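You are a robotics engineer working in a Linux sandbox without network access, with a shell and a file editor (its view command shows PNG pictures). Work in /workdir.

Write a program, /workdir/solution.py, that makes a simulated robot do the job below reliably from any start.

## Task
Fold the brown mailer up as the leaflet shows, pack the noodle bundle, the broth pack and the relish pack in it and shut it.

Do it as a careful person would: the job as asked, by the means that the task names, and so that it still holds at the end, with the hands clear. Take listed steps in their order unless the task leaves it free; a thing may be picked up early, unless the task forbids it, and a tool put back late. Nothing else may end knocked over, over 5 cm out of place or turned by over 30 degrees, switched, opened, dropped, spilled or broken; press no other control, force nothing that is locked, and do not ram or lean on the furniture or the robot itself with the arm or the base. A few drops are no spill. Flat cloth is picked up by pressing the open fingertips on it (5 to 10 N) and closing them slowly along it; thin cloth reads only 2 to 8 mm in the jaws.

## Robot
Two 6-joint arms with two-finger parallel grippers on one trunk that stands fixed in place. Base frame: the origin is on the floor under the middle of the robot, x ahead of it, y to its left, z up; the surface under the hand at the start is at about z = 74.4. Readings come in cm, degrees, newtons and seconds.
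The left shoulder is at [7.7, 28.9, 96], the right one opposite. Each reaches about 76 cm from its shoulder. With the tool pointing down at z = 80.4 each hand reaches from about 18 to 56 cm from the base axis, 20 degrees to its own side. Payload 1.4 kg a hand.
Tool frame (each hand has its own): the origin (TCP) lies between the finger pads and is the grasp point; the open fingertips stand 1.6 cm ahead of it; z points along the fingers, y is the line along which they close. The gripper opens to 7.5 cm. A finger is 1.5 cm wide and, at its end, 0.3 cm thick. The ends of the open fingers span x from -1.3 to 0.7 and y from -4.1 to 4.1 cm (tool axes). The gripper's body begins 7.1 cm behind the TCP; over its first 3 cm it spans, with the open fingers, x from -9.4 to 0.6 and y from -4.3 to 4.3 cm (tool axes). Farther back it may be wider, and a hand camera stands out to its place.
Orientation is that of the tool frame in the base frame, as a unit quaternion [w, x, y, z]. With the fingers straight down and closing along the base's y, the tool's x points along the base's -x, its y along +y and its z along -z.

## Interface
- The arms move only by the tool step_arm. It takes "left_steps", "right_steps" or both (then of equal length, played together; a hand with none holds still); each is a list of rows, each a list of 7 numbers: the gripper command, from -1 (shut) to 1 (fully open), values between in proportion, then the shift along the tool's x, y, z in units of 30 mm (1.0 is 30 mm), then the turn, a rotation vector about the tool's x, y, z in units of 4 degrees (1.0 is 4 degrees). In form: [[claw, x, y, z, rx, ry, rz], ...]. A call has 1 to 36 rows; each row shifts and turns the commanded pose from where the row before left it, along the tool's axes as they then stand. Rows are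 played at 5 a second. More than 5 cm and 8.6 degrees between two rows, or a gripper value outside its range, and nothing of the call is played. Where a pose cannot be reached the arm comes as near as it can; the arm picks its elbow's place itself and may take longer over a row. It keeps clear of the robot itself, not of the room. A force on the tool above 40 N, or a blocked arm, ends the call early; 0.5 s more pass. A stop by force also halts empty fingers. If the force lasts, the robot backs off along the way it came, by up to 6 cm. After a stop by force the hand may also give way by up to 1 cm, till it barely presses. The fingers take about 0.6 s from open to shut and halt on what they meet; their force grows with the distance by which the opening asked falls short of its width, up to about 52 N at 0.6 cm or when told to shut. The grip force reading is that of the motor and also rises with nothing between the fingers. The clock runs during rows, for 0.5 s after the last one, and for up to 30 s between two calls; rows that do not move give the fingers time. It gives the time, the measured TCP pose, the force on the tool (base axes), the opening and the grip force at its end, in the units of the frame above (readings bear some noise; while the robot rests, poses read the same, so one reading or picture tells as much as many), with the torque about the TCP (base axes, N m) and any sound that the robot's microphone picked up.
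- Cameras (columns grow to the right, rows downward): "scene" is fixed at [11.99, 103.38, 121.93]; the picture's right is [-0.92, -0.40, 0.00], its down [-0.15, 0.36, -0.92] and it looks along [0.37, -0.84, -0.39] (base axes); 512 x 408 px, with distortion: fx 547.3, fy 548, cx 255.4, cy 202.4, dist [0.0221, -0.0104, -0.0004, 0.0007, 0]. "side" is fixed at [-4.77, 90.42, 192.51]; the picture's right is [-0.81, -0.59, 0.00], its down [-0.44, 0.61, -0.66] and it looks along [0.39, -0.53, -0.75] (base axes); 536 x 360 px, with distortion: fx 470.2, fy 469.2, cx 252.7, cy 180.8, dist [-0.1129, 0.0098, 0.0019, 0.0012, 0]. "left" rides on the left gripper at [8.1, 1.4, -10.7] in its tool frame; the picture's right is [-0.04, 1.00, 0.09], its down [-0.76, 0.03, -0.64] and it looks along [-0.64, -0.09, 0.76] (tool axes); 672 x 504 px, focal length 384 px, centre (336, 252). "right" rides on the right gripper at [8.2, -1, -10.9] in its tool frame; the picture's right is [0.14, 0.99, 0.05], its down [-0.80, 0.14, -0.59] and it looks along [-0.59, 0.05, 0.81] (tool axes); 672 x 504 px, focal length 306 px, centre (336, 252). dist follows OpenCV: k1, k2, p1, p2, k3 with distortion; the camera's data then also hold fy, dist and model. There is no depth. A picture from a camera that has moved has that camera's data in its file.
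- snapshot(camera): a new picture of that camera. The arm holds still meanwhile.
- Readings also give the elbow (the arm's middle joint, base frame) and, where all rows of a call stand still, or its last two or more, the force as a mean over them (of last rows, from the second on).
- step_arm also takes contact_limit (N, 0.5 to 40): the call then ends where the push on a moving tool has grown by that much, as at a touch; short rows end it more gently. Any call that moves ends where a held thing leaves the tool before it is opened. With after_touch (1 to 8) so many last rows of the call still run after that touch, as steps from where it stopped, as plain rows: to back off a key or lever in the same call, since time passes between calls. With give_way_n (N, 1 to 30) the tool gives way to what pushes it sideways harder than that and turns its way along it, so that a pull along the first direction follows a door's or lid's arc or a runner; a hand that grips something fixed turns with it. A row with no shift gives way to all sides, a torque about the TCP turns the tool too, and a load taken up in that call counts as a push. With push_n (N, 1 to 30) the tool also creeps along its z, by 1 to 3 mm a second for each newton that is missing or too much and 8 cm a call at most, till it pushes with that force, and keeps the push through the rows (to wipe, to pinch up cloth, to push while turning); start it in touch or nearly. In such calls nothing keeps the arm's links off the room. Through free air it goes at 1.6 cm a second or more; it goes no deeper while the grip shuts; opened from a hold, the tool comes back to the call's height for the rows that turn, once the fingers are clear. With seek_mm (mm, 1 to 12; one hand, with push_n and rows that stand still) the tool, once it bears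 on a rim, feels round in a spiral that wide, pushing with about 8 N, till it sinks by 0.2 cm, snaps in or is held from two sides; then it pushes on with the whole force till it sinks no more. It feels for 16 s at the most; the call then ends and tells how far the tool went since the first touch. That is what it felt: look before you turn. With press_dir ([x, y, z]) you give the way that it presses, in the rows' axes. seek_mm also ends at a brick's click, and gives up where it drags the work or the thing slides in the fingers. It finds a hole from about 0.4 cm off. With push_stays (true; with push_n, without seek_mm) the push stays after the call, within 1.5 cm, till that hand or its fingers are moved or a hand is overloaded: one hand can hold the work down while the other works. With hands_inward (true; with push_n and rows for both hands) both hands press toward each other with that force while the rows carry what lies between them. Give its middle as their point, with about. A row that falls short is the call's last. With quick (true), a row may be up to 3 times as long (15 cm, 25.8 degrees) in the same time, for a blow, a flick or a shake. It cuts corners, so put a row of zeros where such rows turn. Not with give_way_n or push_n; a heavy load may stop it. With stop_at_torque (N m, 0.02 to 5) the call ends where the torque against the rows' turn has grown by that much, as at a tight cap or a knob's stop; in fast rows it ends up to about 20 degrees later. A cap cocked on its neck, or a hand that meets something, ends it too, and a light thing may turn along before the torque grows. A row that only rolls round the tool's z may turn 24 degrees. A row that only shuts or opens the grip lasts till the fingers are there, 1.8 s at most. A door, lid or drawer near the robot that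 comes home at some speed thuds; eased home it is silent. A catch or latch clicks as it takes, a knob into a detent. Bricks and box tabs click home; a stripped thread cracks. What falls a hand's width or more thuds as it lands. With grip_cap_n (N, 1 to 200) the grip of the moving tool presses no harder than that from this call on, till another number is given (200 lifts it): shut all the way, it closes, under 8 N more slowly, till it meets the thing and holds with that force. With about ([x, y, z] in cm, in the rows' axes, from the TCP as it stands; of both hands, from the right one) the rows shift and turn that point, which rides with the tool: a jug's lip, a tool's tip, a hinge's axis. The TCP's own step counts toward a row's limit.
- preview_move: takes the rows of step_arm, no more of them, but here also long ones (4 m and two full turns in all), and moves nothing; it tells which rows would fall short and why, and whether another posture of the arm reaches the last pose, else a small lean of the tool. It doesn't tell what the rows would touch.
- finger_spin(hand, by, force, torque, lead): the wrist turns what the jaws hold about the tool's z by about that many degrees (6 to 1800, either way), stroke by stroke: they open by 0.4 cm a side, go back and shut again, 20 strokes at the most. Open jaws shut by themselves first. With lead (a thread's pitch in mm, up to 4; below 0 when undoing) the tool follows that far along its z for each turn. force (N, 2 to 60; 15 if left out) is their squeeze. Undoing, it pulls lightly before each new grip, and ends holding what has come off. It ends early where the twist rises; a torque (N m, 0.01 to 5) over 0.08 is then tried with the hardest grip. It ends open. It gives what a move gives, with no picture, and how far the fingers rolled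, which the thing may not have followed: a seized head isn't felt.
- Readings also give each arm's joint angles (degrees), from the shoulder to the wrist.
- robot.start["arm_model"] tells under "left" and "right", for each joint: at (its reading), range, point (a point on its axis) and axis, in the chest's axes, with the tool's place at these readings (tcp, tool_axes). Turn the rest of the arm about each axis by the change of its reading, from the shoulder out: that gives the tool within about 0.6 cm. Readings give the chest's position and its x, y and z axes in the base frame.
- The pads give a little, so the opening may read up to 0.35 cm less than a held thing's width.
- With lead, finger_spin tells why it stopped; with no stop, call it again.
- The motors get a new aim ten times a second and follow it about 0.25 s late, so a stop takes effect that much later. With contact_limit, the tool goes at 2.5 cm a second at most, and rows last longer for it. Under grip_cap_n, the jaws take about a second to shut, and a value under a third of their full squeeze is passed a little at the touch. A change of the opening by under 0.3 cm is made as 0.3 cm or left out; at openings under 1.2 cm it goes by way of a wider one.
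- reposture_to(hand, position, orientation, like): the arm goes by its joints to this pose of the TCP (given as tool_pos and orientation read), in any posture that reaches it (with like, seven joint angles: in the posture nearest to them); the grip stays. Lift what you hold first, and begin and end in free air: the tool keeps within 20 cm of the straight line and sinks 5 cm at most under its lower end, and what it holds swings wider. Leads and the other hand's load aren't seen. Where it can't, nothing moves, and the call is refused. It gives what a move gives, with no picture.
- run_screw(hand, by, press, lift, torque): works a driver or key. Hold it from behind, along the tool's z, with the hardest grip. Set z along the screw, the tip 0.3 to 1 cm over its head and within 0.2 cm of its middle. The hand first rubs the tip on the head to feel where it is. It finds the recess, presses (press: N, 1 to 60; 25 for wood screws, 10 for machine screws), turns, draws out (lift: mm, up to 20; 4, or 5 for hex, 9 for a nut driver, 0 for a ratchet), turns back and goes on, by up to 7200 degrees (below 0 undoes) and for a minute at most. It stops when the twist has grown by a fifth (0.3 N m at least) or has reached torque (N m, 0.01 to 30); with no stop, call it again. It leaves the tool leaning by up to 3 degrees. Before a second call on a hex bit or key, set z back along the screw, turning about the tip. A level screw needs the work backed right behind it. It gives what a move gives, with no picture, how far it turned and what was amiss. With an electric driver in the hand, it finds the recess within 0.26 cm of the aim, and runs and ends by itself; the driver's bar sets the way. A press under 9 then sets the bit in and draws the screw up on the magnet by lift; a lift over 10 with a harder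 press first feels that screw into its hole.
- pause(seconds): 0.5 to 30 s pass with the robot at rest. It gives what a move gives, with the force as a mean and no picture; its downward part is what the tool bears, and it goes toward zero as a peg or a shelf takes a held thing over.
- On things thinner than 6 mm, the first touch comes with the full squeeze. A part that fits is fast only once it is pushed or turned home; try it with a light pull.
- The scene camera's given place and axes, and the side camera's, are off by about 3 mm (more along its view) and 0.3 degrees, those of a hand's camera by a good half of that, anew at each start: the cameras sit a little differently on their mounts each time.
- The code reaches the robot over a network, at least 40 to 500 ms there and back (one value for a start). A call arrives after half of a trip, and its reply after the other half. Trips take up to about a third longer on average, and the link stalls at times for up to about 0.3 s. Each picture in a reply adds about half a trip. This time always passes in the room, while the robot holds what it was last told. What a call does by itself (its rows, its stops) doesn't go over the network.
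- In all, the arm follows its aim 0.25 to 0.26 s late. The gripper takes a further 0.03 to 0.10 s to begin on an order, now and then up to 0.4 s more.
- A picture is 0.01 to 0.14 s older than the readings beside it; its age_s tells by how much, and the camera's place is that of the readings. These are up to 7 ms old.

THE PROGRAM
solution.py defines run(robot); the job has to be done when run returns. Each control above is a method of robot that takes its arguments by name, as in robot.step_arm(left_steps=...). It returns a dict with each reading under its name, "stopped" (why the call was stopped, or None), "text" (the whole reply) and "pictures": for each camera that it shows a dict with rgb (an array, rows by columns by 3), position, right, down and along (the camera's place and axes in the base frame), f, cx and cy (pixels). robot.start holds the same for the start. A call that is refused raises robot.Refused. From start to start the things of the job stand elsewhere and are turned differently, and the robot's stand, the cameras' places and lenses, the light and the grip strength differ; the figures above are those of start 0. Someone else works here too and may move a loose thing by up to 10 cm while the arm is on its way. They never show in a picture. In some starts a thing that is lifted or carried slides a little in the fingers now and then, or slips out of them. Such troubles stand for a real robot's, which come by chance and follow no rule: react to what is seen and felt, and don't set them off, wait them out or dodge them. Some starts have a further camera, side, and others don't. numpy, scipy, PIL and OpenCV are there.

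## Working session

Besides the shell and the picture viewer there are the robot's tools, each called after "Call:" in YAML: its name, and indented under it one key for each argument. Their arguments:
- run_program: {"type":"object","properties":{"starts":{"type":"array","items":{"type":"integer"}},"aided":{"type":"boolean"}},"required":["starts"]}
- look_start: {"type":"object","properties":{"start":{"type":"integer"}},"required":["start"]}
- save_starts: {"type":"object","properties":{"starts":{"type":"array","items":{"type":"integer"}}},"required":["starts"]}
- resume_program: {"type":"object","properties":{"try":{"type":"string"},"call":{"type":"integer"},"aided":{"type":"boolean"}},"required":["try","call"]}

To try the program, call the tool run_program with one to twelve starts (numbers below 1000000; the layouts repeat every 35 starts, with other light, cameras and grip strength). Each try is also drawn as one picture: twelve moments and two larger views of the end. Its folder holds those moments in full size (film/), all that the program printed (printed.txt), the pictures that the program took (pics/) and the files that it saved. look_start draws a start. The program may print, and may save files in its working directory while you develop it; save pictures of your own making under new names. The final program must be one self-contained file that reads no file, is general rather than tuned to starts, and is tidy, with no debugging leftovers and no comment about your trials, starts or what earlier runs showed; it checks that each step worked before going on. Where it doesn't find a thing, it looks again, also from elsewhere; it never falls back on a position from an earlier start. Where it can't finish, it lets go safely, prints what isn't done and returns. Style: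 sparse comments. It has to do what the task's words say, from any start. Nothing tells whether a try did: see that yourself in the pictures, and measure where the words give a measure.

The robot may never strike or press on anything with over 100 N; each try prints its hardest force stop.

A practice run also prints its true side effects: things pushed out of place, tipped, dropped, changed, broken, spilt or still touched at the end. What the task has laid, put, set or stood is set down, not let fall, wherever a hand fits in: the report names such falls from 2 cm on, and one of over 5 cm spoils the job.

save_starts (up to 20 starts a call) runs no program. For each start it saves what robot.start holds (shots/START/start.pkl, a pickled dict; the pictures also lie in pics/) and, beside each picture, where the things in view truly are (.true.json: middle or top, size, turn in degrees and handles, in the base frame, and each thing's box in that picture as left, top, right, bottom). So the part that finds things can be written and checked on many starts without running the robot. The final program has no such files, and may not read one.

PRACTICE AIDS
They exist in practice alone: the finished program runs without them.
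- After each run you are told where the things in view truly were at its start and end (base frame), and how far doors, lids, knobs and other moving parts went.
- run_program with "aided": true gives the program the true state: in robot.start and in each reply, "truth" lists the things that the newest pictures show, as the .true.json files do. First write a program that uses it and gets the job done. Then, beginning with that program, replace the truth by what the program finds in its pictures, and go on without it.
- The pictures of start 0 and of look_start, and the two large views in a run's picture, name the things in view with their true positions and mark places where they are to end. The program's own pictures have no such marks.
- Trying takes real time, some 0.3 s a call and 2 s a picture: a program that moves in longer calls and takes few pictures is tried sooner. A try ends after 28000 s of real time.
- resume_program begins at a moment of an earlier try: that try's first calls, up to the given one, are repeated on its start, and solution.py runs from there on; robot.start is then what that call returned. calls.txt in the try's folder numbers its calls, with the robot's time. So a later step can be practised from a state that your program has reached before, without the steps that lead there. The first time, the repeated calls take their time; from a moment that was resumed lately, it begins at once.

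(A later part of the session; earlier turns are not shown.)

```bash
cd /workdir/dev && cat arr.py lid.py
```

```text
# ---------------------------------------------------------------- making room

# Where the mailer stands (x, y, yaw) while its back wall is raised, turned over and let down, and from then on
RAISING, TURNING, LOWERING, BENCH = (31.2, 4, -107), (32, 2, -132), (38, 4, -110), (39.5, 0, -90)
PINCH_POINT, ROCKED = (4, -12.2, 0), hand([4, -7.5, 3], 0, -10, -48)  # where the right hand begins and ends the first fold
PRESS_POINTS = np.c_[mirrored([(4, -9), (12.7, -9), (13.5, 0), (20, 0), (12.7, 8.7), (11.7, 19), (5, 26.5)]), np.full(14, CARD)]
GRIP_HEIGHT, PACKING_PITCHES, ALL_PITCHES = 0.45, (-20, -10, -30), (-20, -10, -30, 0, -40, -48, 10, 20)


def bearing(arm, p):
    return np.degrees(np.arctan2(*(p - arm.root)[1::-1]))


def easy(arm, p):
    """The tip at p, leaning towards the shoulder as far as the distance calls for."""
    return hand(p, bearing(arm, p) + 180, -np.clip(1.2 * (np.hypot(*(p - arm.root)[:2]) - 28), 0, 45))


class Arranger(Surveyor):
    def other(self, arm):
        return self.right if arm is self.left else self.left

    def rise(self, arm, by=10):
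        self.move(arm, arm.now, pose(by * UP) @ arm.now)

    def hop(self, arm, T, opening=None, height=8.5):
        """Goes to T by a way that lies above the walls."""
        A, B = (pose(max(0, self.B[2, 3] + height - P[2, 3]) * UP) @ P for P in (arm.aim, T))
        if A[2, 3] > arm.aim[2, 3] + 0.5:
            self.move(arm, A)
        self.swing(arm, B, opening)
        if B[2, 3] > T[2, 3] + 0.5:
            self.move(arm, T)

    def place(self, x, y, yaw):
        return flat_pose(x, y, self.B[2, 3], yaw)

    def route(self):
        """Poses that lead the flat blank to where folding begins: to a spot with room to turn, round, and on."""
        to_packs = self.to_packs(PACKS)

        def blank(state):
            return self.place(*state) @ inv(MIDDLE)

        def trouble(state):
            outline = apply(blank(state), EDGE_POINT[::3, :3])
            room = lookup(self.to_clutter, outline).min(), lookup(to_packs, outline).min(), lookup(self.to_edge, state)
            return np.subtract((3, 2, 18), room).clip(0) @ (2, 0.3, 0.25)

        def way(x, y, laps):
            yaw = start[2] + wrap(goal[2] - start[2]) + 360 * laps
            corners = np.array([start, (x, y, start[2]), (x, y, yaw), (*goal[:2], yaw)])
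            return np.vstack([np.linspace(a, b, int(np.linalg.norm((b - a) / (1, 1, 3))) + 2) for a, b in zip(corners, corners[1:])])

        start = np.r_[(self.B @ MIDDLE)[:2, 3], heading(self.B)]
        goal = min(np.array(list(product(range(38, 58), range(-14, 1, 2), range(-140, -110, 5)))), key=lambda state: (
            trouble(state) + abs(state - (41, -6, -120)) @ (0.1, 0.1, 0.04)
            + max(0, 3 - lookup(self.to_edge, apply(blank(state), PINCH_POINT))) + max(0, 28 - self.right.margin(blank(state) @ ROCKED)) / 4))
        ways = [way(*via) for via in product(range(37, 56, 3), range(-16, 17, 4), (-1, 0, 1))]
        return list(map(blank, min((way for way in ways if len(way) < 150), key=lambda way: len(way) / 8 + sum(map(trouble, way[::4])))))

    def stroke(self, way):
        """The paths of two fingers that press on the blank and take it as far along this way as they can."""
        way = [B for B in way[:70] if gap(way[0], B)[1] < 66]
        paths = np.array([apply(B, PRESS_POINTS) for B in way]).swapaxes(0, 1)
        usable = [np.array([[arm.margin(easy(arm, p)) > 4 and arm.margin(easy(arm, p + 5 * UP)) > 0 for p in path] for path in paths])
                  & (lookup(self.to_edge, paths) > 1.5) for arm in self.arms]
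        apart = (paths[:, None] - paths)[..., 1]
        steps = (usable[0][:, None] & usable[1] & (apart > 19)).cumprod(2)
        stretch = [abs(np.linalg.norm((paths - arm.root)[..., :2], axis=2) - 38) for arm in self.arms]
        merit = steps.sum(2) - (steps * np.maximum(stretch[0][:, None], stretch[1])).max(2) / 2 * 1.0
        pair = np.unravel_index(np.where(steps[..., 1], merit, -99).argmax(), merit.shape)
        if steps[pair].sum() < 2:
            raise Failed("the blank is out of reach")
        return {arm: paths[i, :steps[pair].sum()] for arm, i in zip(self.arms, pair)}, way[steps[pair].sum() - 1]

    def slide_blank(self, way):
        def pressing(arm, p, drag=0):
            return arm.joints_for(arm.loaded(easy(arm, p), drag - 12 * UP)), 0

        paths, end = self.stroke(way)
        self.play({arm: self.sweep(arm, easy(arm, path[0] + 5 * UP), 0) for arm, path in paths.items()})
        if self.moved():
            return
        self.play({arm: self.line(arm, [easy(arm, path[0])], 1.2) + [pressing(arm, path[0])] for arm, path in paths.items()})
        drags = {arm: [5 * v / (np.linalg.norm(v) + 0.02) for v in np.gradient(path, axis=0)] for arm, path in paths.items()}
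        self.play({arm: [pressing(arm, *step) for step in zip(path, drags[arm])] for arm, path in paths.items()})
        note(self, 'slid', *self.arms)
        self.play({arm: self.line(arm, [pose(-0.5 * UP) @ arm.now, easy(arm, path[-1] + 5 * UP)]) for arm, path in paths.items()})
        self.B = end
        self.look()

    def moved(self):
        before = self.B
        self.look()
        return np.any(np.greater(gap(before, self.B), (1, 4)))

    def pack_moved(self, name, arm):
        before = self.packs[name]
        near = np.linalg.norm((GRID - before[:3, 3])[..., :2], axis=2) < 15
        self.packs[name] = self.find_pack([self.view("scene"), self.view(arm.name)], name, near)
        if self.packs[name] is None:
            raise Failed(f"the {name} pack is not to be seen")
        shift, turned = gap(before, self.packs[name])
        return shift > 1.5 or 10 < turned < 170

    def grasp(self, P, pitches):
        """(arm, pitch, pose) of the easiest way to take a pack that lies at P, if there is one."""
        found = []
        for arm, back, pitch, roll, skew in product(self.arms, (0, 180), pitches, (0, -9, 9, -15, 15), (0, -15, 15)):
            T = hand(P[:3, 3] + (GRIP_HEIGHT + abs(roll) / 35) * UP, heading(P) + back + skew, pitch, roll)
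            if (margin := min(arm.margin(T), arm.margin(pose(9 * UP) @ T), arm.margin(T @ pose(-6 * UP)))) > 3:
                ease = min(margin, 20 + margin / 10) - abs(roll) / 2 - abs(skew) / 2 - abs(pitch + 20) / 8 + arm.side * P[1, 3] / 3
                found.append((ease, arm, pitch, T))
        for _, arm, pitch, T in sorted(found, key=lambda grasp: -grasp[0]):
            if self.allowed(arm, T @ pose(-6 * UP), pose([-1, 0, 0]) @ T, pose([-1, 0, 6]) @ T):
                return arm, pitch, T

    def pick(self, name, pitches):
        for _ in range(8):
            if not (grasp := self.grasp(self.packs[name], pitches)):
                break
            arm, pitch, T = grasp
            self.hop(arm, T @ pose(-6 * UP), 7.5)
            before = self.packs[name]
            if self.pack_moved(name, arm):
                continue
            T = pose((self.packs[name] - before)[:3, 3]) @ T
            self.move(arm, pose(2.2 * UP) @ T, opening=PACKS[name][1] + 2.5)
            self.settle(arm, pose(2.2 * UP) @ T, 0.2, 2)
            self.move(arm, pose(-2.2 * UP) @ arm.aim, speed=1)
            self.settle(arm, T, 0.15, 2)
            self.grip(arm, 0, 6)
            note(self, 'picked', arm)
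            self.move(arm, pose(3.5 * UP) @ T)
            if 3 < arm.width < 6:
                return arm, pitch
            self.release(arm, 7.5)
        raise Failed(f"the {name} pack could not be taken")

    def shelve(self, name, to_work):
        """Puts a pack down where it is out of the way and easy to take."""
        arm, pitch = self.pick(name, ALL_PITCHES)
        room = np.min([self.to_edge - 1, self.to_clutter - 4, to_work, self.to_packs(set(PACKS) - {name}) - 1], axis=0)
        out = (GRID - arm.root) * (1, 1, 0)
        radius = np.linalg.norm(out, axis=2) + 1e-6
        room = np.min([lookup(room, GRID + t * (PACKS[name][0] - 4) * out / radius[..., None]) for t in (-0.5, 0, 0.5)], axis=0)
        merit = np.minimum(room, 6) - np.maximum(0, abs(radius - 38) - 10) - np.linalg.norm(GRID - self.packs[name][:3, 3] * (1, 1, 0), axis=2) / 40
        for p in GRID.reshape(-1, 3)[np.argsort(-merit.ravel())] + (self.B[2, 3] + GRIP_HEIGHT) * UP:
            T = hand(p, bearing(arm, p) + 180, pitch)
            if min(arm.margin(T), arm.margin(pose(9 * UP) @ T)) > 3:
                break
        self.hop(arm, pose(1.5 * UP) @ T, height=4.5)
        self.move(arm, arm.loaded(T, -2 * UP), speed=0.7)
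        note(self, 'shelved %.1f' % lookup(room, p), arm)
        self.release(arm, 7.5)
        self.packs[name] = self.place(*p[:2], bearing(arm, p))
        self.move(arm, pose(8 * UP) @ T)
        self.pack_moved(name, arm)

    def arrange(self):
        for _ in range(16):
            way = self.route()
            stops = [way[-1]] + [self.place(*stop) for stop in (RAISING, TURNING, LOWERING)]
            swept = way[::2] + [blend(A, B, t) for A, B in zip(stops, stops[1:]) for t in np.linspace(0, 1, 6)]
            to_work = distance_to(np.any([area(apply(self.place(*BENCH), rectangle(76, 22))), *map(self.footprint, swept)], axis=0))
            awkward = [name for name, P in self.packs.items()
                       if to_work[self.to_packs([name]) == 0].min() < 1 or not self.grasp(P, PACKING_PITCHES)]
            if awkward:
                self.shelve(awkward[0], to_work)
            elif np.any(np.greater(gap(self.B, way[-1]), (2, 6))):
                self.slide_blank(way)
            else:
                return self.park(self.left)
        raise Failed("the blank could not be brought into reach")


# ---------------------------------------------------------------- packing and shutting

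class Packer(Folder):
    def pack(self, name):
        arm, pitch = self.pick(name, PACKING_PITCHES)
        z = CARD + list(PACKS).index(name) * PACK_HEIGHT + GRIP_HEIGHT

        def over(z, x=0.0, y=0.0, roll=-11):
            return self.spot(arm, [x, y, z], 180, pitch, roll)

        self.swing(arm, over(10, -20, -5, -14))
        self.move(arm, over(10, -3, -4, -14), over(8), over(z + 1.2))
        self.settle(arm, over(z + 1.2), 0.25, 1)
        self.move(arm, pose(-1.5 * UP) @ arm.aim, speed=0.7)
        note(self, 'down', arm)
        self.release(arm, arm.width + 0.8)
        self.move(arm, over(z + 1), over(8), over(10, -3, -4, -14), over(10, -20, -5, -14))
        self.look()

    def by_wing(self, arm, x, y=0.0, finger=0.0, force=None, s=4.7):
        lid = panel_frames(np.eye(4), {"back": 90, "lid": self.folds["lid"]})["lid"]
        return self.spot(arm, apply(lid, [-x, LID_Y + s, y]), 180, np.interp(x, [9, 14], [-68, -58]), 0, finger, force)

    def take_lid(self, arm):
        self.move(arm, self.by_wing(arm, 17, s=7.5), self.by_wing(arm, 7.4, s=7.5), opening=4)
        self.grip(arm, 0)
        self.move(arm, self.by_wing(arm, 7.4, force=-6 * UP, s=7.5))
        self.look({"lid": 0})

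    def fold_wing(self, arm):
        """The front finger pushes the wing round; then the jaws clamp it flat against the lid."""
        holder = self.other(arm)
        held = holder.aim

        def pressing(a):
            x, y = around(WING_X, min(a, 135), 3.8, np.interp(a, [20, 90], [0.5, 0.1]))
            y = min(y, np.interp(a, [135, 180], [y, 0.3]) if a > 135 else y)
            opening = max(0, y + np.interp(a, [-20, 40, 100, 135], [1.3, 2, 2, 0.3]))
            force = np.interp(a, [0, 100, 140, 180], [0, 4, 4, 1]) * np.array([sin(a), -cos(min(a, 100)), 0])
            T = self.by_wing(arm, x, y, -opening / 2, force)
            brace = holder.loaded(held, -0.7 * self.B[:3, :3] @ (force * [arm.side, 1, 1]))
            return (arm.joints_for(T), opening), (holder.joints_for(brace), 0)

        self.move(arm, self.by_wing(arm, 17, -1.8), arm.true_pose(pressing(-20)[0][0]), opening=0)
        for part in (-20, 45), (45, 95), (95, 135), (135, 180):
            self.play(dict(zip((arm, holder), zip(*map(pressing, np.linspace(*part, 8))))))
            note(self, 'pressing', arm)
        self.grip(arm, 0)
        self.move(arm, self.by_wing(arm, 6.8, force=-6 * UP))
        note(self, 'clamped', arm)
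        self.folds[f"{arm.name} wing"] = 172
        self.leave_lid(holder)

    def leave_lid(self, arm):
        self.release(arm, 3)
        self.folds[f"{arm.name} wing"] *= 0.6
        self.move(arm, self.by_wing(arm, 9, 1), self.by_wing(arm, 17), opening=5)
        self.look({name: self.folds[name] for name in ("lid", "left wing", "right wing")})

    def on_tuck(self, x, lid, tuck, r):
        """The point on the outside of the tuck flap, or of the lid if r is negative, that far from their crease."""
        frame = panel_frames(np.eye(4), {"back": 90, "lid": lid, "tuck": tuck})["tuck" if r > 0 else "lid"]
        return apply(frame, [x, TUCK_Y + r, 0])

    def fold_tuck(self, arm):
        """Bends the flap over in the jaws; the other hand presses it on and grips it together with the lid."""
        taker = self.other(arm)

        def holding(a, lid=0, r=3.3, down=0):
            return self.spot(arm, self.on_tuck(-6, lid, a - lid, r), 180, -42, -min(a, 78), CARD / 2, -down * UP)

        def pressing(tuck, down, opening=6.2, roll=0):
            T = self.spot(taker, self.on_tuck(-2, self.folds["lid"], tuck, 3.7), 180, -42, roll, -opening / 2, -down * UP)
            return taker.joints_for(T), opening

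        self.swing(arm, self.spot(arm, [-15, -2, 26], 180, -42), 4)
        self.move(arm, holding(0, r=7.3), holding(0))
        self.grip(arm, 0)
        self.move(arm, *[holding(a, -7, down=9) for a in np.linspace(0, 78, 13)])
        self.look({"lid": -5, "tuck": 85})
        self.swing(taker, self.spot(taker, [-15, 0, 24], 180, -42), 6.2)
        self.move(taker, pose(3 * UP) @ taker.true_pose(pressing(78, 0)[0]))
        self.stages(taker, pressing, (74, 0), (88, 6))
        self.release(arm, 3)
        self.move(arm, holding(82, r=9), self.spot(arm, [-18, -2, 19], 180, -45, -35))
        note(self, 'left', taker)
        self.stages(taker, pressing, (88, 6, 6.2, 0), (114, 8, 6.2, 6), (114, 7, 3.2, 6), grip_cap_n=5)
        self.grip(taker, taker.width, 10)
        note(self, 'astride', taker)

    def lower_lid(self, arm):
        """Swings the lid down till the flap's edge is behind the front wall; the other hand presses it home."""
        presser, hinge = self.other(arm), np.array([0, HALF_Y, HEIGHT + CARD / 2])
        _, y, z = self.where(arm, arm.width / 2) - hinge
        first, radius, held = np.degrees(np.arctan2(CARD / 2 - y, z)), np.hypot(y, z), inv(self.B) @ arm.now

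        def swung(lid):
            force = self.B[:3, :3] @ apply(turn([lid, 0, 0]), [0, -np.interp(lid, [30, 66], [0.5, 2.5]), np.interp(lid, [30, 55], [-6, -4])])
            return arm.loaded(self.B @ turn([lid - first, 0, 0], hinge) @ held, force)

        def pressing(lid, down=0):
            return self.spot(presser, self.on_tuck(-5, lid, 0, -5.5) + 0.4 * UP, 180, -42, force=-down * UP)

        for part in (first, 25), (25, 50), (50, 60), (60, 68):
            self.move(arm, *map(swung, np.linspace(*part, 7)))
            note(self, 'lid', arm)
        _, y, z = self.where(arm, arm.width / 2) - hinge
        self.B = self.B @ pose([0, y + np.sqrt(max(0, radius ** 2 - z ** 2)), 0])
        self.hop(presser, pressing(50), 0, 17)
        self.move(presser, pressing(62), pressing(70, 4), speed=1)
        note(self, 'pressing', presser)
        self.release(arm, arm.width + 1.2)
        self.move(arm, arm.now, self.B @ pose([-arm.side * 2, -2, 1.5]) @ inv(self.B) @ arm.now,
                  self.spot(arm, [-16, -8, 14], 180, -42, -30))
        note(self, 'gone', presser)
        self.move(presser, pressing(80, 7), pressing(92, 16), speed=1)
        note(self, 'home', presser)
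        self.rise(presser, 6)
        self.look({"lid": 90, "tuck": 90})

    def wings(self, arm):
        other = self.other(arm)
        self.take_lid(arm)
        self.fold_wing(other)
        self.fold_wing(arm)
        self.leave_lid(arm)

    def shut(self, arm):
        self.wings(arm)
        self.tuck_in(arm)

    def tuck_in(self, arm):
        self.fold_tuck(arm)
        self.lower_lid(self.other(arm))
```

```bash
cd /workdir/dev && cat aid.py t3.py vt.py b.sh l.sh d.sh f.sh t1.py cfg.txt ../cfg.txt; ls ../runs | tail -8; df -h /workdir | tail -1
```

```text
import pickle, sys, os
sys.path.insert(0,'/workdir/dev')
np.set_printoptions(precision=2,suppress=True,linewidth=200)
SHORT={'front wall':'F','back wall':'B','left front ear':'LFe','right front ear':'RFe','left back ear':'LBe','right back ear':'RBe','left outer wall':'Lo','left wall top':'Lt','left inner wall':'Li','right outer wall':'Ro','right wall top':'Rt','right inner wall':'Ri','lid':'lid','tuck flap':'tuck','left lid wing':'Lw','right lid wing':'Rw'}
def tdict(r): return {t['name']:t for t in r.get('truth',[])}
def tangles(r):
    d=tdict(r); A={v:d['brown mailer '+k]['now'] for k,v in SHORT.items() if 'brown mailer '+k in d}
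    for k in ('left back ear','right back ear'):
        if d.get("brown mailer front wall",{}).get("now",90)>45 and "B" not in A and 'brown mailer '+k in d and 'brown mailer' in d and d['brown mailer']['tilt']<2:
            a=np.array(d['brown mailer '+k]['axis']); a=a*np.sign(a[2]); y=d['brown mailer']['yaw']; A['B']=np.degrees(np.arctan2(a[2],a[1]*cos(y)-a[0]*sin(y)))
    return A
def tbox(r):
    d=tdict(r); m=d['brown mailer']; yaw=m['yaw']; c=np.array(m['centre'],float)
    A=[0j];B=[complex(*c[:2])]
    for k,v in {'left outer wall':-10.33,'right outer wall':10.33,'front wall':-5.9j,'back wall':5.93j}.items():
        if 'brown mailer '+k in d: A.append(v);B.append(complex(*d['brown mailer '+k]['pivot'][:2]))
    A=np.array(A);B=np.array(B)
    if len(A)>3:
        yaw+=np.clip(wrap(np.degrees(np.angle(((B-B.mean())*np.conj(A-A.mean())).sum()))-yaw),-.5,.5)
    if not m['tilt']: c[2]=(c[2]+sum(m['foot_top_z']))/3
    return flat_pose(c[0],c[1],c[2]-.15,yaw)
KNOWN=('clock','left_','right_','chest','left joints allow','right joints allow')
SAID={}
def note(m,tag,*arms,B=None):
    r=m.reply; s=f"{tag} t{r['clock']:.0f}"
    if 'truth' in r and 'brown mailer' in tdict(r):
        b=tdict(r)['brown mailer']; s+=f" box{b['centre']}{b['yaw']:.0f}/{b['tilt']} ".replace(', ',',')+' '.join(f'{k}{v:.0f}' for k,v in tangles(r).items() if abs(v-SAID.get(k,0))>=.8 and not SAID.update({k:v}))
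        if B is None: B=m.B if b['tilt']>8 else tbox(r)
    for a in arms:
        s+=f" |{a.name[0]} {(inv(B)@a.now)[:3,3].round(1)} F{(B[:3,:3].T@a.force).round().astype(int)}"+(f" w{a.width:.2f}/{r[a.name+'_grasp_force']:.0f}" if a.width-a.opening>.1 else '')
    extra=[l for l in r['text'].split('\n') if not l.startswith(KNOWN)]
    print(' '.join(s.split()),*sorted(m.__dict__.pop('touched',[])))
    if 'touch' in r: m.robot.shot(tag)
_take=Motion.take
def take(self,r):
    _take(self,r); self.touched=self.__dict__.get('touched',set())|set(r.get('touch',[]))
    extra=[l for l in r['text'].split('\n') if not l.startswith(KNOWN)]
    self.touched|={'!'+e.replace('ARMS CLOSE ','').split(' at ')[0].replace(' ','_') for e in extra if e[:4] in ('ARMS','PLAT')}; extra=[e for e in extra if e[:4] not in ('ARMS','PLAT')]
    if extra or r['stopped']: print('  !!',round(r['clock']),*extra)
    if 'sim' not in sys.modules and hasattr(self.left,'q_aim'):
        with open('state.pkl','ab') as f: pickle.dump((skey(r),{a.name:dict(q_aim=a.q_aim,opening=a.opening,errors=a.errors) for a in self.arms},{k:v for k,v in r.items() if k!='pictures'},getattr(self,'kept',None)),f)
Motion.take=take
def skey(r): return tuple(r['left_tool_pos'])+tuple(r['right_tool_pos'])+(r['clock'],)
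def states(path):
    with open(path,'rb') as f:
        while f.peek(1): yield pickle.load(f)
def resume(robot,name,cls=Motion):
    m=cls(robot); k=np.array(skey(robot.start)); s=min(states(f'/workdir/runs/{name}/state.pkl'),key=lambda s:np.abs(k-s[0]).sum()); print('resumed',np.abs(k-s[0]).sum())
    for a in m.arms: a.__dict__.update(s[1][a.name])
    m.kept=s[3]
    return m
def begin(robot,s=0,cls=Motion):
    m=cls(robot); C=pickle.load(open('/workdir/dev/cal.pkl','rb'))
    for a in m.arms: a.errors[:]=C[s,a.name]
    m.play({a:m.sweep(a,hand([32,30*a.side,90],180),0) for a in m.arms})
    return m
def easy(a,p):
    d=p-a.root; r=np.hypot(*d[:2]); return hand(p,np.degrees(np.arctan2(d[1],d[0]))+180,-np.clip((r-25)*1.2,0,45))
def twist(m,B2):
    B=tbox(m.reply); M=blend(B,B2,.5); P={a:apply(inv(M),apply(M,[0,1,0])+[0,11*a.side,0]) for a in m.arms}
    g=lambda a,B,z: easy(a,apply(B,P[a]+[0,0,z]))
    m.play({a:m.sweep(a,g(a,B,4),0) for a in m.arms})
    m.play({a:m.line(a,[g(a,B,.3),a.loaded(g(a,B,.3),-5*UP)],1) for a in m.arms})
    m.play({a:[(a.joints_for(a.loaded(g(a,blend(B,B2,t),.3),-5*UP)),0) for t in np.linspace(0,1,20)] for a in m.arms})
    m.play({a:m.line(a,[g(a,B2,4)],1) for a in m.arms}); note(m,'turned')
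    m.play({a:m.sweep(a,hand([32,30*a.side,90],180),0) for a in m.arms})
if 'sim' not in sys.modules:
    import builtins
    def print(*a,**k):
        with open('log.txt','a') as f: builtins.print(*a,**k,file=f)
def _take_front(self,arm):
    self.swing(arm,pose(9*UP)@self.on_front(arm),4); self.move(arm,self.on_front(arm)); self.grip(arm,0)
Folder.tf=_take_front

_init=View.__init__
def _vinit(self,camera,picture,arms):
    _init(self,camera,picture,arms)
    with open('views.pkl','ab') as f: pickle.dump((camera.name,{**picture,'rgb':cv2.imencode('.png',picture['rgb'])[1]},[(a.reading,a.q,a.width) for a in arms],dict(META)),f)
META={}
View.__init__=_vinit
TN={'front':'front wall','back':'back wall','lid':'lid','tuck':'tuck flap'}
for s_ in ('left ','right '): TN.update({s_+'front ear':s_+'front ear',s_+'back ear':s_+'back ear',s_+'wing':s_+'lid wing',s_+'outer':s_+'outer wall',s_+'top':s_+'wall top',s_+'inner':s_+'inner wall'})
SH={k:SHORT[v] for k,v in TN.items()}
Folder.tw=lambda self,arm,*p: self.tow(arm,self.place(*p))
def tfolds(r):
    A=tangles(r); return {k:A[v] for k,v in SH.items() if v in A}
KEEP=('B','folds','packs','to_edge','to_clutter','off','stack')
def keep(m):
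    with open('kept.pkl','ab') as f: pickle.dump((m.reply['clock'],{k:getattr(m,k) for k in KEEP if hasattr(m,k) and (k[:3]!='to_' or not META.get('n'))},{n:(c.errors,c.card,c.counter) for n,c in m.cameras.items()}),f)
_real=Eyes.look
def _look(self,worked=(),*a,**k):
    tag=sys._getframe(1).f_code.co_name; r=self.reply; ok='brown mailer' in tdict(r)
    T,F=(self.off@tbox(r),tfolds(r)) if ok else (None,{})
    META.update(tag=tag,n=META.get('n',0)+1,B=self.B,folds={**self.folds,**dict(worked)},loose=list(worked),T=T,F=F,pack=None)
    out=_real(self,worked,*a,**k); s=''
    if ok:
        D=inv(T)@self.B; bad={n:self.folds[n]-F[n] for n in worked if n in F and abs(self.folds[n]-F[n])>5}
        s=' e(%.1f,%.1f,%.0f)'%(*D[:2,3],heading(D))+''.join(f' d{SH[n]}{v:.0f}' for n,v in bad.items())
        if OVERRIDE:
            if np.any(np.greater(gap(T,self.B),(.7,3))): self.B=flat_pose(*T[:2,3],self.B[2,3],heading(T)); s+=' OVERRIDE'
            self.folds.update({n:F[n] for n in bad})
    note(self,'*'+tag+s); keep(self); return out
Eyes.look=_look
_pm=Arranger.pack_moved
def _pack_moved(self,name,*a,**k):
    t=[t for n,t in tdict(self.reply).items() if n.startswith(name)]
    META.update(tag='pack',n=META.get('n',0)+1,pack=name,T=t and t[0],B=self.B)
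    out=_pm(self,name,*a,**k); P=self.packs[name]; keep(self)
    print('*'+name,out,P[:2,3].round(1),round(heading(P)),*([t[0]['centre'][:2],t[0]['yaw'],t[0]['tilt']] if t else []),'%.2f'%self.last[0]); return out
Arranger.pack_moved=_pack_moved
def run(robot):
    global OVERRIDE
    cfg=open('/workdir/dev/cfg.txt').read().split('\n'); OVERRIDE='override' in cfg[2:]
    if robot.start['clock']>1:
        import glob
        k=np.array(skey(robot.start)); name=min(cfg[0].split(),key=lambda n:min(np.abs(k-s[0]).sum() for s in states(f'/workdir/runs/{n}/state.pkl')))
        m=resume(robot,name,Packer)
        for t,K,C in states(f'/workdir/runs/{name}/kept.pkl'):
            if t<=robot.start['clock']+.01:
                m.__dict__.update(K)
                for n,c in m.cameras.items(): c.errors[:],c.card,c.counter=C[n]; c.errors=c.arm.errors if c.arm else c.errors
    else:
        m=Packer(robot); m.survey(); m.off=m.B@inv(tbox(m.reply)) if 'brown mailer' in tdict(m.reply) else np.eye(4)
        note(m,'surveyed %s %.1f'%((m.B-inv(m.off)@m.B)[:3,3].round(1),heading(m.off)))
    keep(m)
    try:
        for s in cfg[1].split(): eval('m.'+s+('' if ')' in s else '()'),{**globals(),**dict(m=m,L=m.left,R=m.right)})
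    except Failed as e: note(m,'FAILED '+str(e))
    except Exception:
        import traceback; print(traceback.format_exc()[-900:])
exec(''.join(open(f'/workdir/dev/{f}.py').read() for f in ('core','boxm','eye','room','arr','fold','lid')))
from tr import *
import time,sys
exec(open('/workdir/dev/aid.py').read().split("KNOWN=")[0])
class Stub:
    def __init__(s,st): s.start=st
def draw(m,views,w=448,cols=3,path='/tmp/a.png'):
    T=[]
    for v in views:
        im=(v.rgb*(.6+.4*v.clear[...,None])).clip(0,255).astype('u1'); fr=m.frames()
        cv2.drawContours(im,cv2.findContours(v.cover(v.outline(fr)[0],v.clear.shape),1,1)[0],-1,(0,255,0))
        for p in getattr(v.edges(fr,.4),'found',[]): cv2.circle(im,tuple(p.round().astype(int)),1,(0,0,255),-1)
        T.append(cv2.resize(im,(w,w*3//4),interpolation=cv2.INTER_AREA))
    if not path: return T
    sheet(T,cols)
def sheet(T,cols):
    T=T+[T[0]*0]*(-len(T)%cols); cv2.imwrite('/tmp/a.png',np.vstack([np.hstack(T[i:i+cols]) for i in range(0,len(T),cols)])[...,::-1])
def berr(B,T): D=inv(T)@B; return np.r_[D[:3,3],heading(D)]
def records(run):
    with open(glob.glob(f'/workdir/runs/{run}/views.pkl')[0],'rb') as f:
        while f.peek(1): yield pickle.load(f)
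def mkview(m,rec):
    n,p,A,meta=rec
    for a,s in zip(m.arms,A): a.reading,a.q,a.width=s
    v=View(m.cameras[n],{**p,'rgb':cv2.imdecode(p['rgb'],1)},m.arms); v.meta=meta; return v
def surveyed(run,cls=Packer,side=False):
    s=int(run.split('start')[1]); m=cls(Stub(start(s%35))); R=list(islice(records(run),30))
    if not any(r[0]=='side' for r in R): R=R[:28]
    if not side: R=[r for r in R if r[0]!='side']; pass
    V=[mkview(m,r) for r in R[:len(m.cameras)]]; m.find_blank(V); m.calibrate(V); V+=[mkview(m,r) for r in R[len(V):]]
    for a in m.arms: m.seat_camera([v for v in V if v.camera.arm is a])
    m.calibrate(V); return m,V
def cached(run,cls=Packer,side=False):
    import os
    p=f'/tmp/sv_{run}_{side}.pkl'
    if not os.path.exists(p):
        m,V=surveyed(run,cls,side); pickle.dump((m.B,{n:(c.errors.copy(),c.card,c.counter) for n,c in m.cameras.items()}),open(p,'wb')); return m,V
    s=int(run.split('start')[1]); m=cls(Stub(start(s%35))); m.B,C=pickle.load(open(p,'rb'))
    m.cameras={n:m.cameras.get(n) or Camera(n,None) for n in C}
    for n,c in m.cameras.items(): c.errors[:],c.card,c.counter=C[n]
    R=list(islice(records(run),30)); R=R if any(r[0]=='side' for r in R) else R[:28]
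    return m,[mkview(m,r) for r in R if r[0] in C]
def note(*a): pass
def states(path):
    with open(path,'rb') as f:
        while f.peek(1): yield pickle.load(f)
def looks(run):
    """yields (m, meta, views) for each look after the survey"""
    from itertools import groupby
    run=glob.glob(f'/workdir/runs/{run}')[0].split('/')[-1]
    m=Packer(Stub(start(0))); t,K,C=next(states(f'/workdir/runs/{run}/kept.pkl')); m.__dict__.update(K)
    for n,c in m.cameras.items(): c.errors[:],c.card,c.counter=C[n]
    for n,g in groupby(records(run),lambda r:r[3].get('n')):
        if n: g=list(g); yield m,g[0][3],lambda: [mkview(m,r) for r in g]
#!/bin/bash
./mk.sh core.py boxm.py eye.py room.py arr.py fold.py lid.py aid.py "$@"
#!/bin/bash
# l.sh [run] [tail n] [width]
r=${1:-$(ls /workdir/runs | tail -1 | cut -c1-3)}
for d in /workdir/runs/${r}*; do echo "== $(basename $d)"; sed -E 's/,7[2-5]\.[0-9]\]/]/; s/\[ +/[/g; s/  +/ /g' $d/log.txt | tail -n ${2:-500} | cut -c1-${3:-170}; done
#!/bin/bash
# d.sh "stages" "extra Sim args"
./mk.sh core.py boxm.py eye.py room.py arr.py fold.py lid.py aid.py t1.py
ST="$1" python3 -c "
from sim import *
W=dict(front=87,back=87,lid=0); E={**W,**{s+e+' ear':86 for s in ('left ','right ') for e in ('front','back')}}; S={**E,**{s+e:(90,52) if ' ' not in e else 90 for s in ('left ','right ') for e in ('outer','top','inner','front ear','back ear')},'front':89,'back':(89,70)}
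K={**{n:89.3 for n in E},'lid':0,**{s+e:a for s in ('left ','right ') for e,a in (('outer',89.6),('top',81),('inner',98))}}; IT={'noodle':((28.2,-20.1),(13.8,4.5,1.7),-70),'broth':((52,48.5),(11,4.8,1.6),17),'relish':((38.9,-39.1),(7,4.2,1.5),-151)}
IN={n:((40,3,0,z),v[1],-91) for (n,v),z in zip(IT.items(),(.31,2.02,3.63))}
Sim.views=${VW:-[(-.5,-1,.7)]}
go(Sim(**{**dict(box=(37.5,10,74.4,-90),errors=cal(7)),**dict($2)}),sel=slice(${SL:-None}),cols=${CO:-5})" | cut -c1-${WD:-200} | sed -E 's/,7[345]\.[0-9]\]/]/'
#!/bin/bash
sed -E 's/\|[lr] \[[^]]*\] F\[[^]]*\]//g; s/,7[345]\.[0-9]\]/]/' | cut -c1-${1:-130}
TN={'front':'front wall','back':'back wall','lid':'lid','tuck':'tuck flap'}
for s_ in ('left ','right '): TN.update({s_+'front ear':s_+'front ear',s_+'back ear':s_+'back ear',s_+'wing':s_+'lid wing',s_+'outer':s_+'outer wall',s_+'top':s_+'wall top',s_+'inner':s_+'inner wall'})
Folder.tw=lambda self,arm,*p: self.tow(arm,self.place(*p))
def _look(self,worked=()):
    tag=sys._getframe(1).f_code.co_name; self.folds.update(worked)
    self.B=tbox(self.reply); note(self,tag); d=tdict(self.reply)
    self.folds={**self.__dict__.get('folds',{'back':69}),**{n:d['brown mailer '+t]['now'] for n,t in TN.items() if 'brown mailer '+t in d}}; self.folds['back']=tangles(self.reply).get('B',self.folds['back'])
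    self.packs={**self.__dict__.get('packs',{'noodle':flat_pose(28.2,-20.1,74.85,-70),'broth':flat_pose(52,48.5,74.85,17),'relish':flat_pose(38.9,-39.1,74.85,-151)}),**{n.split()[0]:flat_pose(*t['centre'][:2],t['centre'][2]-t['size'][2]/2,t['yaw']) for n,t in d.items() if n.split()[0] in PACKS}}
    if tag=='pack': print('  ',*[f"{n} {(inv(self.B)@P)[:3,3].round(1)} {heading(inv(self.B)@P):.0f}" for n,P in self.packs.items()])
Folder.look=_look
Folder.pack_moved=lambda *a: False
def run(robot):
    cfg=open('/workdir/dev/cfg.txt').read().split('\n') if 'sim' not in sys.modules else ['7',os.environ['ST']]
    m=resume(robot,cfg[0],Packer) if '_' in cfg[0] else begin(robot,int(cfg[0]),Packer); m.look()
    try:
        for s in cfg[1].split(): eval('m.'+s+('' if ')' in s else '()'),{**globals(),**dict(m=m,L=m.left,R=m.right)})
    except Failed as e: print('FAILED',e)
-
arrange fold pack('noodle') pack('broth') pack('relish') shut(R) park(L,R) wait(5) look
override
051_start33
051_start7
052_start18
052_start28
052_start7
053_start18
053_start28
053_start7
/dev/vda        252G  2.7G   79G   4% /cat: ../cfg.txt: No such file or directory
```

```bash
cd /workdir/dev && ./l.sh 053 200 150 | head -230
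```

```text
== 053_start18
surveyed [0.2 -0.5 -0.1] 0.1 t104 box[44.2,10.8]-65/0
*broth True [35.7 -31.3] 80 [37.3, -29.2] -101.0 0 1.00
*broth False [35.7 -31.1] 80 [35.6, -31.1] -101.0 0 1.00
picked t126 box[44.2,10.8]-65/0 |r [34.5 -25.1 0.3] F[0 0 0] w4.81/5
shelved 4.7 t134 box[44.2,10.8]-65/0 |r [47.1 -28.3 0.4] F[0 0 0] w4.80/5
*broth False [38.5 -43.9] -24 [37.4, -43.0] 157.0 0 0.83
*relish False [57.4 -17.7] -14 [57.8, -17.4] 165.0 0 0.68
picked t156 box[44.2,10.8]-65/0 |r [31.6 0. 0.5] F[0 0 3] w4.30/6
shelved 5.0 t163 box[44.2,10.8]-65/0 |r [52.3 -16. 0.6] F[-2 -3 5] w4.30/6
*relish False [52.2 -43.6] -15 [51.6, -42.9] 164.0 0 0.82
*moved e(-0.1,0.0,-0) t174 box[44.2,10.8]-65/0
slid t189 box[42.1,-1.0]-120/0 |l [-16.9 1.5 0.2] F[-4 0 13] |r [15.3 -3.4 0.2] F[-5 0 8]
*slide_blank e(-0.1,-0.0,-0) t191 box[42.0,-1.2]-120/0
*moved e(-0.1,0.1,-0) t196 box[42.0,-1.2]-120/0
slid t203 box[40.3,-2.0]-126/0 |l [-12.1 -9. 0. ] F[-4 1 12] |r [14.1 8.1 0.1] F[-4 2 11]
*slide_blank e(-0.1,-0.0,-0) t205 box[40.2,-2.1]-126/0
squeeze t224 box[40.2,-2.0]-126/0 |r [5.1 -8.1 -0.6] F[0 -4 30] w7.22/13
rocked t230 box[40.2,-2.0]-126/0 F33 |r [4.5 -7.5 1.6] F[0 -3 30] w6.85/9
*pinch_up e(0.0,-0.1,0) t234 box[40.5,-2.2]-126/0 F13
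squeeze t249 box[40.4,-2.2]-126/0 |r [5.1 -8.1 -0.6] F[0 -4 29] w6.97/8
rocked t254 box[40.6,-2.3]-126/0 F64 |r [4.4 -7.3 2.3] F[0 -3 18] w5.72/11
*pinch_up e(-0.1,-0.1,0) t259 box[40.5,-2.3]-126/0 F33
*grab_front e(-0.2,-0.1,0) t268 box[40.9,-2.5]-127/2 F87 B2
*grab_front e(-0.0,-0.1,0) t273 box[41.2,-2.8]-127/0 F88 B-0
closed t273 box[41.2,-2.8]-127/0 |r [7.2 -5.6 0.3] F[1 0 5] w0.22/51
*tow e(-0.2,0.1,0) t280 box[31.6,4.6]-108/1 F87 B1
up t292 box[35.7,3.0,79.2]-105/72 F1 B70 LBe1 lid2 Lw1 |r [7.1 2.7 12.1] F[1 -2 1] w0.22/51 |l [-7. 11.4 0.1] F[1 -2 22]
up t295 box[39.4,2.0,78.7]-106/111 F-16 B111 lid1 |r [7. 10.6 11.5] F[1 -3 4] w0.22/51 |l [-7. 11.4 0.1] F[2 -1 23]
left t299 box[39.7,2.0,78.7]-107/113 F-17 B112 LFe-1 |r [7. 10.9 11.4] F[1 -2 4] w0.21/51
beyond t302 box[41.2,1.6,77.8]-108/130 F-23 B129 |r [6.8 13.5 9.6] F[2 -1 3] w0.21/51
turned t304 box[38.8,-3.1,77.5]-132/135 F-21 B134 |r [6.4 13.2 8.9] F[-3 1 3] w0.21/51
to 131 t305 box[39.0,-3.5,77.5]-132/139 F-18 B135 lid3 |r [6.6 13.9 8.6] F[1 -3 3] w0.21/51
to 137 t307 box[39.4,-3.8,77.5]-132/144 B137 RBe-1 Ro-1 lid7 |r [6.6 14.8 8.1] F[1 -1 5] w0.21/52
to 143 t308 box[39.7,-4.1,77.5]-132/151 B139 RBe-2 lid12 |r [6.6 15.6 7.5] F[2 -1 8] w0.21/51
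over t317 box[39.7,-4.1,77.5]-132/151 |r [6.6 15.6 7.5] F[2 0 8] w0.21/52
back t321 box[36.5,-1.2,79.5]-131/81 F-5 B80 RBe0 lid0 |r [6.6 4.8 12.5] F[0 -1 0] w0.21/51
*back_wall e(-0.1,-0.0,-0) t325 box[38.0,4.8]-109/0 F89 B67 Ro1
*tow e(-0.1,0.2,-0) t330 box[39.7,1.2]-90/1 F88
behind t346 box[39.6,1.1]-89/0 F50 LBe0 |r [5.8 -10. 3. ] F[1 -2 0]
over t364 box[39.6,1.1]-89/0 F158 LFe-68 RFe-68 |r [6. -1.2 2.1] F[0 -4 8] |l [-4.5 2.4 0. ] F[-1 -1 26]
*crease_front e(0.1,-0.2,0) t371 box[39.6,1.1]-89/0 F93 LFe-35 RFe-35
*take_front e(-0.1,-0.2,0) t380 box[39.6,1.1]-89/0 F90
behind t385 box[39.6,1.1]-89/0 |r [14.9 -7.4 2.3] F[1 1 0]
half t391 box[39.6,1.1]-89/0 |r [11.8 -1.5 2. ] F[1 -2 0]
over t398 box[39.6,1.1]-89/0 |r [7.1 -3.5 2. ] F[0 -1 0]
*ear e(-0.0,-0.1,0) dRFe123 t400 box[39.6,1.1]-89/0
behind t407 box[39.6,1.1]-89/0 |r [14.8 8.7 2.2] F[0 2 -2]
half t414 box[39.6,1.1]-89/0 B86 RBe80 |r [11.5 2.8 2.7] F[2 2 1]
over t421 box[39.6,1.1]-89/0 B70 RBe152 |r [6.8 4.5 2.4] F[2 -1 1]
*ear e(-0.1,-0.7,2) OVERRIDE t424 box[39.6,1.1]-89/0 RBe86
*take_front e(-0.1,-0.3,1) t437 box[40.0,1.1]-89/0
behind t442 box[40.0,1.1]-89/0 |l [-14. -7.8 2.2] F[0 -1 -1]
half t448 box[40.0,1.1]-89/0 |l [-10.9 -2. 1.9] F[0 -1 0]
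over t456 box[40.0,1.1]-89/0 |l [-5.9 -3.8 2. ] F[0 0 1]
*ear e(-0.0,-0.3,0) dLFe124 t458 box[40.0,1.1]-89/0
behind t465 box[40.0,1.1]-89/0 |l [-14.1 8.4 2.1] F[0 -1 0]
half t472 box[39.9,1.1]-89/0 LBe77 B92 |l [-10.8 2.4 2.7] F[-1 2 -1]
over t479 box[40.0,1.0]-89/0 B72 LBe148 |l [-6. 4.2 2.3] F[-1 0 0]
*ear e(-0.1,-0.2,-0) dLBe6 t482 box[40.0,1.0]-89/0 LBe84
under t494 box[40.1,1.2]-89/14 Lo1 |l [-22.2 -1.7 0.6] F[-1 0 0]
roll t500 box[39.9,0.8]-90/0 F91 Lo55 Lt7 Li6 |l [-16.6 -2. 6.4] F[-1 0 -1]
roll t502 box[39.9,0.8]-90/0 LFe-69 LBe93 Lo90 Lt40 Li13 |l [-9.3 -1.7 5.5] F[-4 0 1]
roll t505 box[39.9,0.8]-90/0 LFe-37 LBe84 Lo43 Lt17 Li1 |l [-18.7 -2. 5.3] F[1 0 -2] w3.69/0
*raise_side e(0.1,-1.1,3) dLt-5 OVERRIDE t505 box[39.9,0.8]-90/0
*prop_back e(0.1,-0.1,0) t510 box[39.9,0.8]-90/0
ear held t519 box[40.0,0.9]-90/0 RBe89 |r [10.5 3.5 4.8] F[1 -1 0] w0.21/51
*prop_back e(0.1,-0.1,0) t522 box[40.6,1.1]-92/1 B88 RBe87 Lo42
roll t525 box[40.6,1.1]-92/1 LBe87 Lo60 |l [-15.5 -2.1 6.5] F[-1 0 3]
roll t528 box[38.4,-1.5]-77/0 LBe89 RBe103 Lo84 Lt31 Li6 Lw-4 |l [-10.7 3.1 5.8] F[-3 1 0]
roll t530 box[39.4,-3.0]-81/0 B90 RBe105 Lo75 Lt17 Li1 |l [-13.4 2.6 4.2] F[-6 0 2]
closing t534 box[39.8,-4.6]-81/0 F82 LBe88 RBe108 Lo60 Lt18 |l [-18.2 2.4 1.8] F[-13 -1 6] w3.01/0
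shut t539 box[39.9,-4.6]-82/0 Lo58 |l [-17.8 2.2 1.4] F[-10 0 3]
down t542 box[39.6,-4.2]-80/0 LBe86 Lo43 Lt48 Li14 |l [-17.2 1.2 -0. ] F[-8 0 8]
shut t546 box[39.5,-4.0]-80/0 LBe88 Lo63 Lt29 Li4 |l [-16.6 1.3 0.2] F[-6 0 -1]
down t548 box[39.6,-4.1]-80/0 Lo64 |l [-17.2 0.8 -0.1] F[-8 -1 12]
shut t553 box[39.5,-3.9]-80/0 Lo65 Lt26 Li2 |l [-16.7 1.1 0.2] F[-6 0 0]
down t555 box[39.5,-4.1]-80/0 |l [-17.2 0.8 -0.1] F[-7 -2 12]
FAILED a side wall's tabs did not click home t555 box[39.5,-4.1]-80/0
== 053_start28
surveyed [-0.4 0.2 0.3] -0.2 t93 box[36.1,10.8]146/0
*noodle False [39.5 41.2] 74 [39.7, 40.9] 74.0 0 0.96
picked t111 box[36.1,10.8]146/0 |l [14.3 -27.1 0.7] F[0 -1 1] w4.32/6
shelved 6.0 t117 box[36.1,10.8]146/0 |l [17.2 -30.4 0.7] F[0 2 3] w4.32/6
*noodle False [38.6 45.4] 27 [39.1, 45.3] 26.0 0 0.97
*broth True [7.9 -37.8] 48 [22.8, -35.1] -88.0 0 0.53
FAILED the broth pack could not be taken t128 box[36.1,10.8]146/0
== 053_start7
surveyed [-0. -0.1 0.5] -0.0 t113 box[38.1,10.5]-102/0
*noodle False [30.7 -18.8] -49 [30.3, -18.6] -50.0 0 0.94
picked t132 box[38.1,10.5]-102/0 |r [30.3 -1. 0.8] F[0 0 1] w4.48/4
shelved 6.0 t140 box[38.1,10.5]-102/0 |r [54.9 22.7 1.2] F[1 -2 4] w4.46/4
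*noodle False [48.9 -47.9] -23 [48.0, -47.8] -23.0 0 0.99
*relish False [39.2 -38.9] 29 [38.9, -39.1] -151.0 0 0.99
picked t162 box[38.1,10.5]-102/0 |r [48. 11.6 0.8] F[1 0 0] w4.14/9
shelved 6.0 t170 box[38.1,10.5]-102/0 |r [54.7 7.2 0.8] F[0 -3 2] w4.14/9
*relish False [33.4 -44.3] -27 [33.1, -44.3] 152.0 0 0.98
*moved e(-0.1,-0.0,0) t182 box[38.1,10.5]-102/0
slid t193 box[39.9,-0.6]-119/0 |l [-10.7 0.6 0.7] F[-4 -4 12] |r [16.4 8.4 0.5] F[-6 -1 9]
*slide_blank e(0.0,0.0,0) t195 box[39.9,-0.6]-119/0
*moved e(-0.1,0.0,0) t200 box[39.9,-0.6]-119/0
slid t208 box[39.3,-2.1]-122/0 |l [-12. -8.9 0.6] F[-3 -4 10] |r [13.9 8.9 0.7] F[-6 0 11]
*slide_blank e(-0.0,0.1,-0) t210 box[39.3,-2.1]-122/0
squeeze t234 box[39.3,-2.1]-122/0 |r [4.9 -8.4 -0.1] F[0 -3 29] w7.18/13
rocked t240 box[39.3,-2.1]-122/0 F33 |r [4.3 -7.8 2.1] F[1 -2 30] w6.77/8
*pinch_up e(-0.0,-0.1,0) t244 box[39.7,-2.4]-122/0 F13
squeeze t260 box[39.6,-2.3]-122/0 |r [5. -8.6 -0.1] F[1 -1 28] w6.43/7
rocked t266 box[39.8,-2.4]-122/0 F65 |r [4.3 -7.5 3. ] F[0 -3 20] w5.53/6
*pinch_up e(0.0,-0.0,0) t271 box[39.8,-2.4]-122/0 F34
*grab_front e(-0.2,0.0,-0) t281 box[40.3,-2.3]-123/3 F84 B3
*grab_front e(0.1,0.0,-0) t291 box[40.6,-2.4]-124/0 F88 B-0
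closed t291 box[40.6,-2.4]-124/0 |r [7.4 -5.9 0.7] F[0 1 4] w0.25/24
*tow e(-0.3,0.2,-1) t298 box[31.6,4.7]-108/2 F86 B2 RBe1 Ro1
up t312 box[35.6,2.9,80.8]-105/69 F6 B65 lid3 Lw1 |r [8.1 2.6 11.7] F[3 -4 1] w0.25/24 |l [-7.1 11.5 -0.1] F[0 0 21]
up t314 box[39.6,1.9,80.5]-105/110 F-14 B110 Ro0 lid1 |r [7.6 10.9 11.5] F[3 -2 7] w0.29/26 |l [-7.1 11.5 -0.1] F[0 -1 22]
left t319 box[40.1,2.1,80.6]-108/110 LFe-1 Lo-1 |r [7.3 10.9 11.5] F[2 -1 5] w0.25/24
beyond t321 box[41.7,1.8,79.7]-109/128 F-21 B127 Rw1 |r [7. 13.8 9.8] F[3 -1 4] w0.25/24
turned t324 box[39.1,-3.2,79.2]-132/134 F-20 B134 RBe0 |r [6.6 13.2 8.8] F[-3 1 3] w0.23/23
to 131 t325 box[39.4,-3.7,79.2]-132/138 F-17 B135 lid2 |r [6.8 13.8 8.6] F[1 -1 3] w0.23/24
to 137 t327 box[39.7,-4.0,79.2]-132/144 B137 RBe-1 Ro-1 lid7 |r [6.8 14.8 8.1] F[1 -1 6] w0.23/24
to 143 t329 box[40.0,-4.3,79.2]-133/150 F-16 B138 RBe-2 lid11 |r [6.7 15.6 7.5] F[2 0 7] w0.25/24
over t338 box[40.0,-4.3,79.3]-133/150 |r [6.7 15.6 7.5] F[1 0 6] w0.25/23
back t341 box[37.1,-1.3,81.4]-132/79 F-3 B76 RBe1 lid1 |r [6.5 4.7 12.5] F[0 0 -1] w0.23/23
*back_wall e(-0.1,-0.0,-0) t346 box[38.4,5.1]-110/1 F87 B68 Ro0
*tow e(-0.0,0.2,-0) t352 box[39.7,1.4]-90/3 F85
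behind t368 box[39.8,1.3]-89/0 F48 Lo1 |r [5.5 -10.4 3.7] F[0 0 0]
over t388 box[39.8,1.3]-89/0 F154 LFe-55 RFe-55 |r [5.5 -1.1 3. ] F[0 -5 9] |l [-5. 2.5 0.4] F[-1 0 22]
*crease_front e(-0.2,-0.1,0) t395 box[39.8,1.3]-89/0 F91 LFe-27 RFe-27
*take_front e(-0.3,-0.1,0) t406 box[39.9,1.3]-89/0 F90
behind t412 box[40.0,1.4]-89/0 RFe-31 |r [15. -8. 2.6] F[4 -2 4]
half t419 box[39.9,1.5]-89/0 RFe70 |r [11.9 -0.3 2.6] F[2 0 0]
over t431 box[39.2,1.0]-92/0 RFe134 |r [5.2 -2. 2.9] F[-1 2 -2]
*ear e(-0.2,0.1,1) dRFe25 t434 box[39.3,1.0]-91/0 RFe63 B69
behind t442 box[39.4,1.0]-90/0 |r [14.5 8.7 2.8] F[0 1 0]
half t449 box[39.3,1.1]-90/0 RBe77 B91 |r [11.3 2.6 3.3] F[2 0 1]
over t457 box[39.6,1.1]-90/0 B71 RBe147 |r [6.5 4.3 3.1] F[1 -2 0]
*ear e(-0.1,-0.0,0) dRBe5 t460 box[39.6,1.1]-90/0 RBe83
*take_front e(-0.1,-0.1,0) t475 box[39.7,1.1]-90/0
behind t481 box[39.7,1.1]-90/0 LFe-32 |l [-14.5 -7.6 2.7] F[-1 0 2]
half t488 box[39.7,1.1]-90/0 LFe-27 |l [-11.3 -1.8 2.6] F[-1 -2 1]
over t495 box[39.7,1.1]-90/0 |l [-6.5 -3.7 2.7] F[1 -1 -1]
*ear e(-0.1,-0.1,0) dLFe114 t497 box[39.7,1.1]-90/0
behind t505 box[39.7,1.1]-90/0 |l [-14.4 8.6 2.8] F[0 1 -1]
half t513 box[39.6,1.1]-90/0 LBe76 B91 |l [-11.2 2.5 3.4] F[-1 2 0]
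over t521 box[39.6,1.1]-90/0 B70 LBe149 |l [-6.5 4.4 3. ] F[-1 -1 0]
*ear e(-0.0,-0.0,0) t524 box[39.6,1.1]-90/0 LBe85
under t536 box[39.7,1.3,76.4]-90/14 |l [-22.3 -1.7 0.4] F[-1 1 0]
roll t542 box[39.7,1.2]-90/0 LFe-30 Lo56 Lt7 Li6 |l [-16.9 -2. 6.9] F[-1 1 0]
roll t545 box[39.7,1.2]-90/0 LFe-68 LBe94 Lo90 Lt41 Li12 |l [-9.2 -1.7 6.2] F[-2 0 -1]
roll t548 box[39.7,1.2]-90/0 LFe-34 LBe85 Lo44 Lt18 Li1 |l [-18.7 -2.1 5.9] F[0 -2 1] w4.90/0
*raise_side e(0.0,-0.3,1) t548 box[39.7,1.2]-90/0
*prop_back e(0.1,-0.2,1) t554 box[39.7,1.2]-90/0
ear held t564 box[39.8,1.2]-90/0 RBe89 |r [10.1 3.4 5.3] F[1 0 0] w0.20/55
*prop_back e(0.0,0.0,0) t566 box[39.8,1.2]-90/0 B88
roll t570 box[39.8,1.2]-90/0 LBe86 Lo59 |l [-16.2 -2.1 7.1] F[0 0 1]
roll t573 box[37.7,-1.0]-76/0 LBe89 RBe103 Lo83 Lt34 Li7 Lw-3 |l [-11. 2.8 6.4] F[-2 0 0]
roll t576 box[38.6,-2.8]-80/0 B89 RBe105 Lo74 Lt18 Li1 |l [-13.8 2.4 4.5] F[-5 0 2]
closing t580 box[39.0,-4.4]-81/0 F82 LBe87 RBe108 Lo59 Lt19 |l [-18.5 2.4 2.3] F[-15 -2 7]
shut t585 box[39.1,-4.3]-81/0 Lo58 |l [-18. 2.3 1.9] F[-11 1 2]
down t587 box[38.9,-4.0]-79/0 LBe86 Lo46 Lt47 Li13 |l [-17.5 1.3 0.5] F[-7 0 11]
shut t592 box[38.8,-3.8]-79/0 LBe88 Lo63 Lt28 Li4 |l [-16.9 1.5 0.8] F[-5 1 -2]
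down t595 box[38.8,-3.9]-79/0 Lo64 |l [-17.6 1. 0.4] F[-7 -1 11]
shut t600 box[38.7,-3.7]-78/1 Lo65 Lt26 Li2 |l [-17.1 1.3 0.7] F[-6 0 -2]
down t602 box[38.7,-4.0]-79/0 |l [-17.6 0.8 0.4] F[-8 -3 12]
FAILED a side wall's tabs did not click home t602 box[38.7,-4.0]-79/0
```

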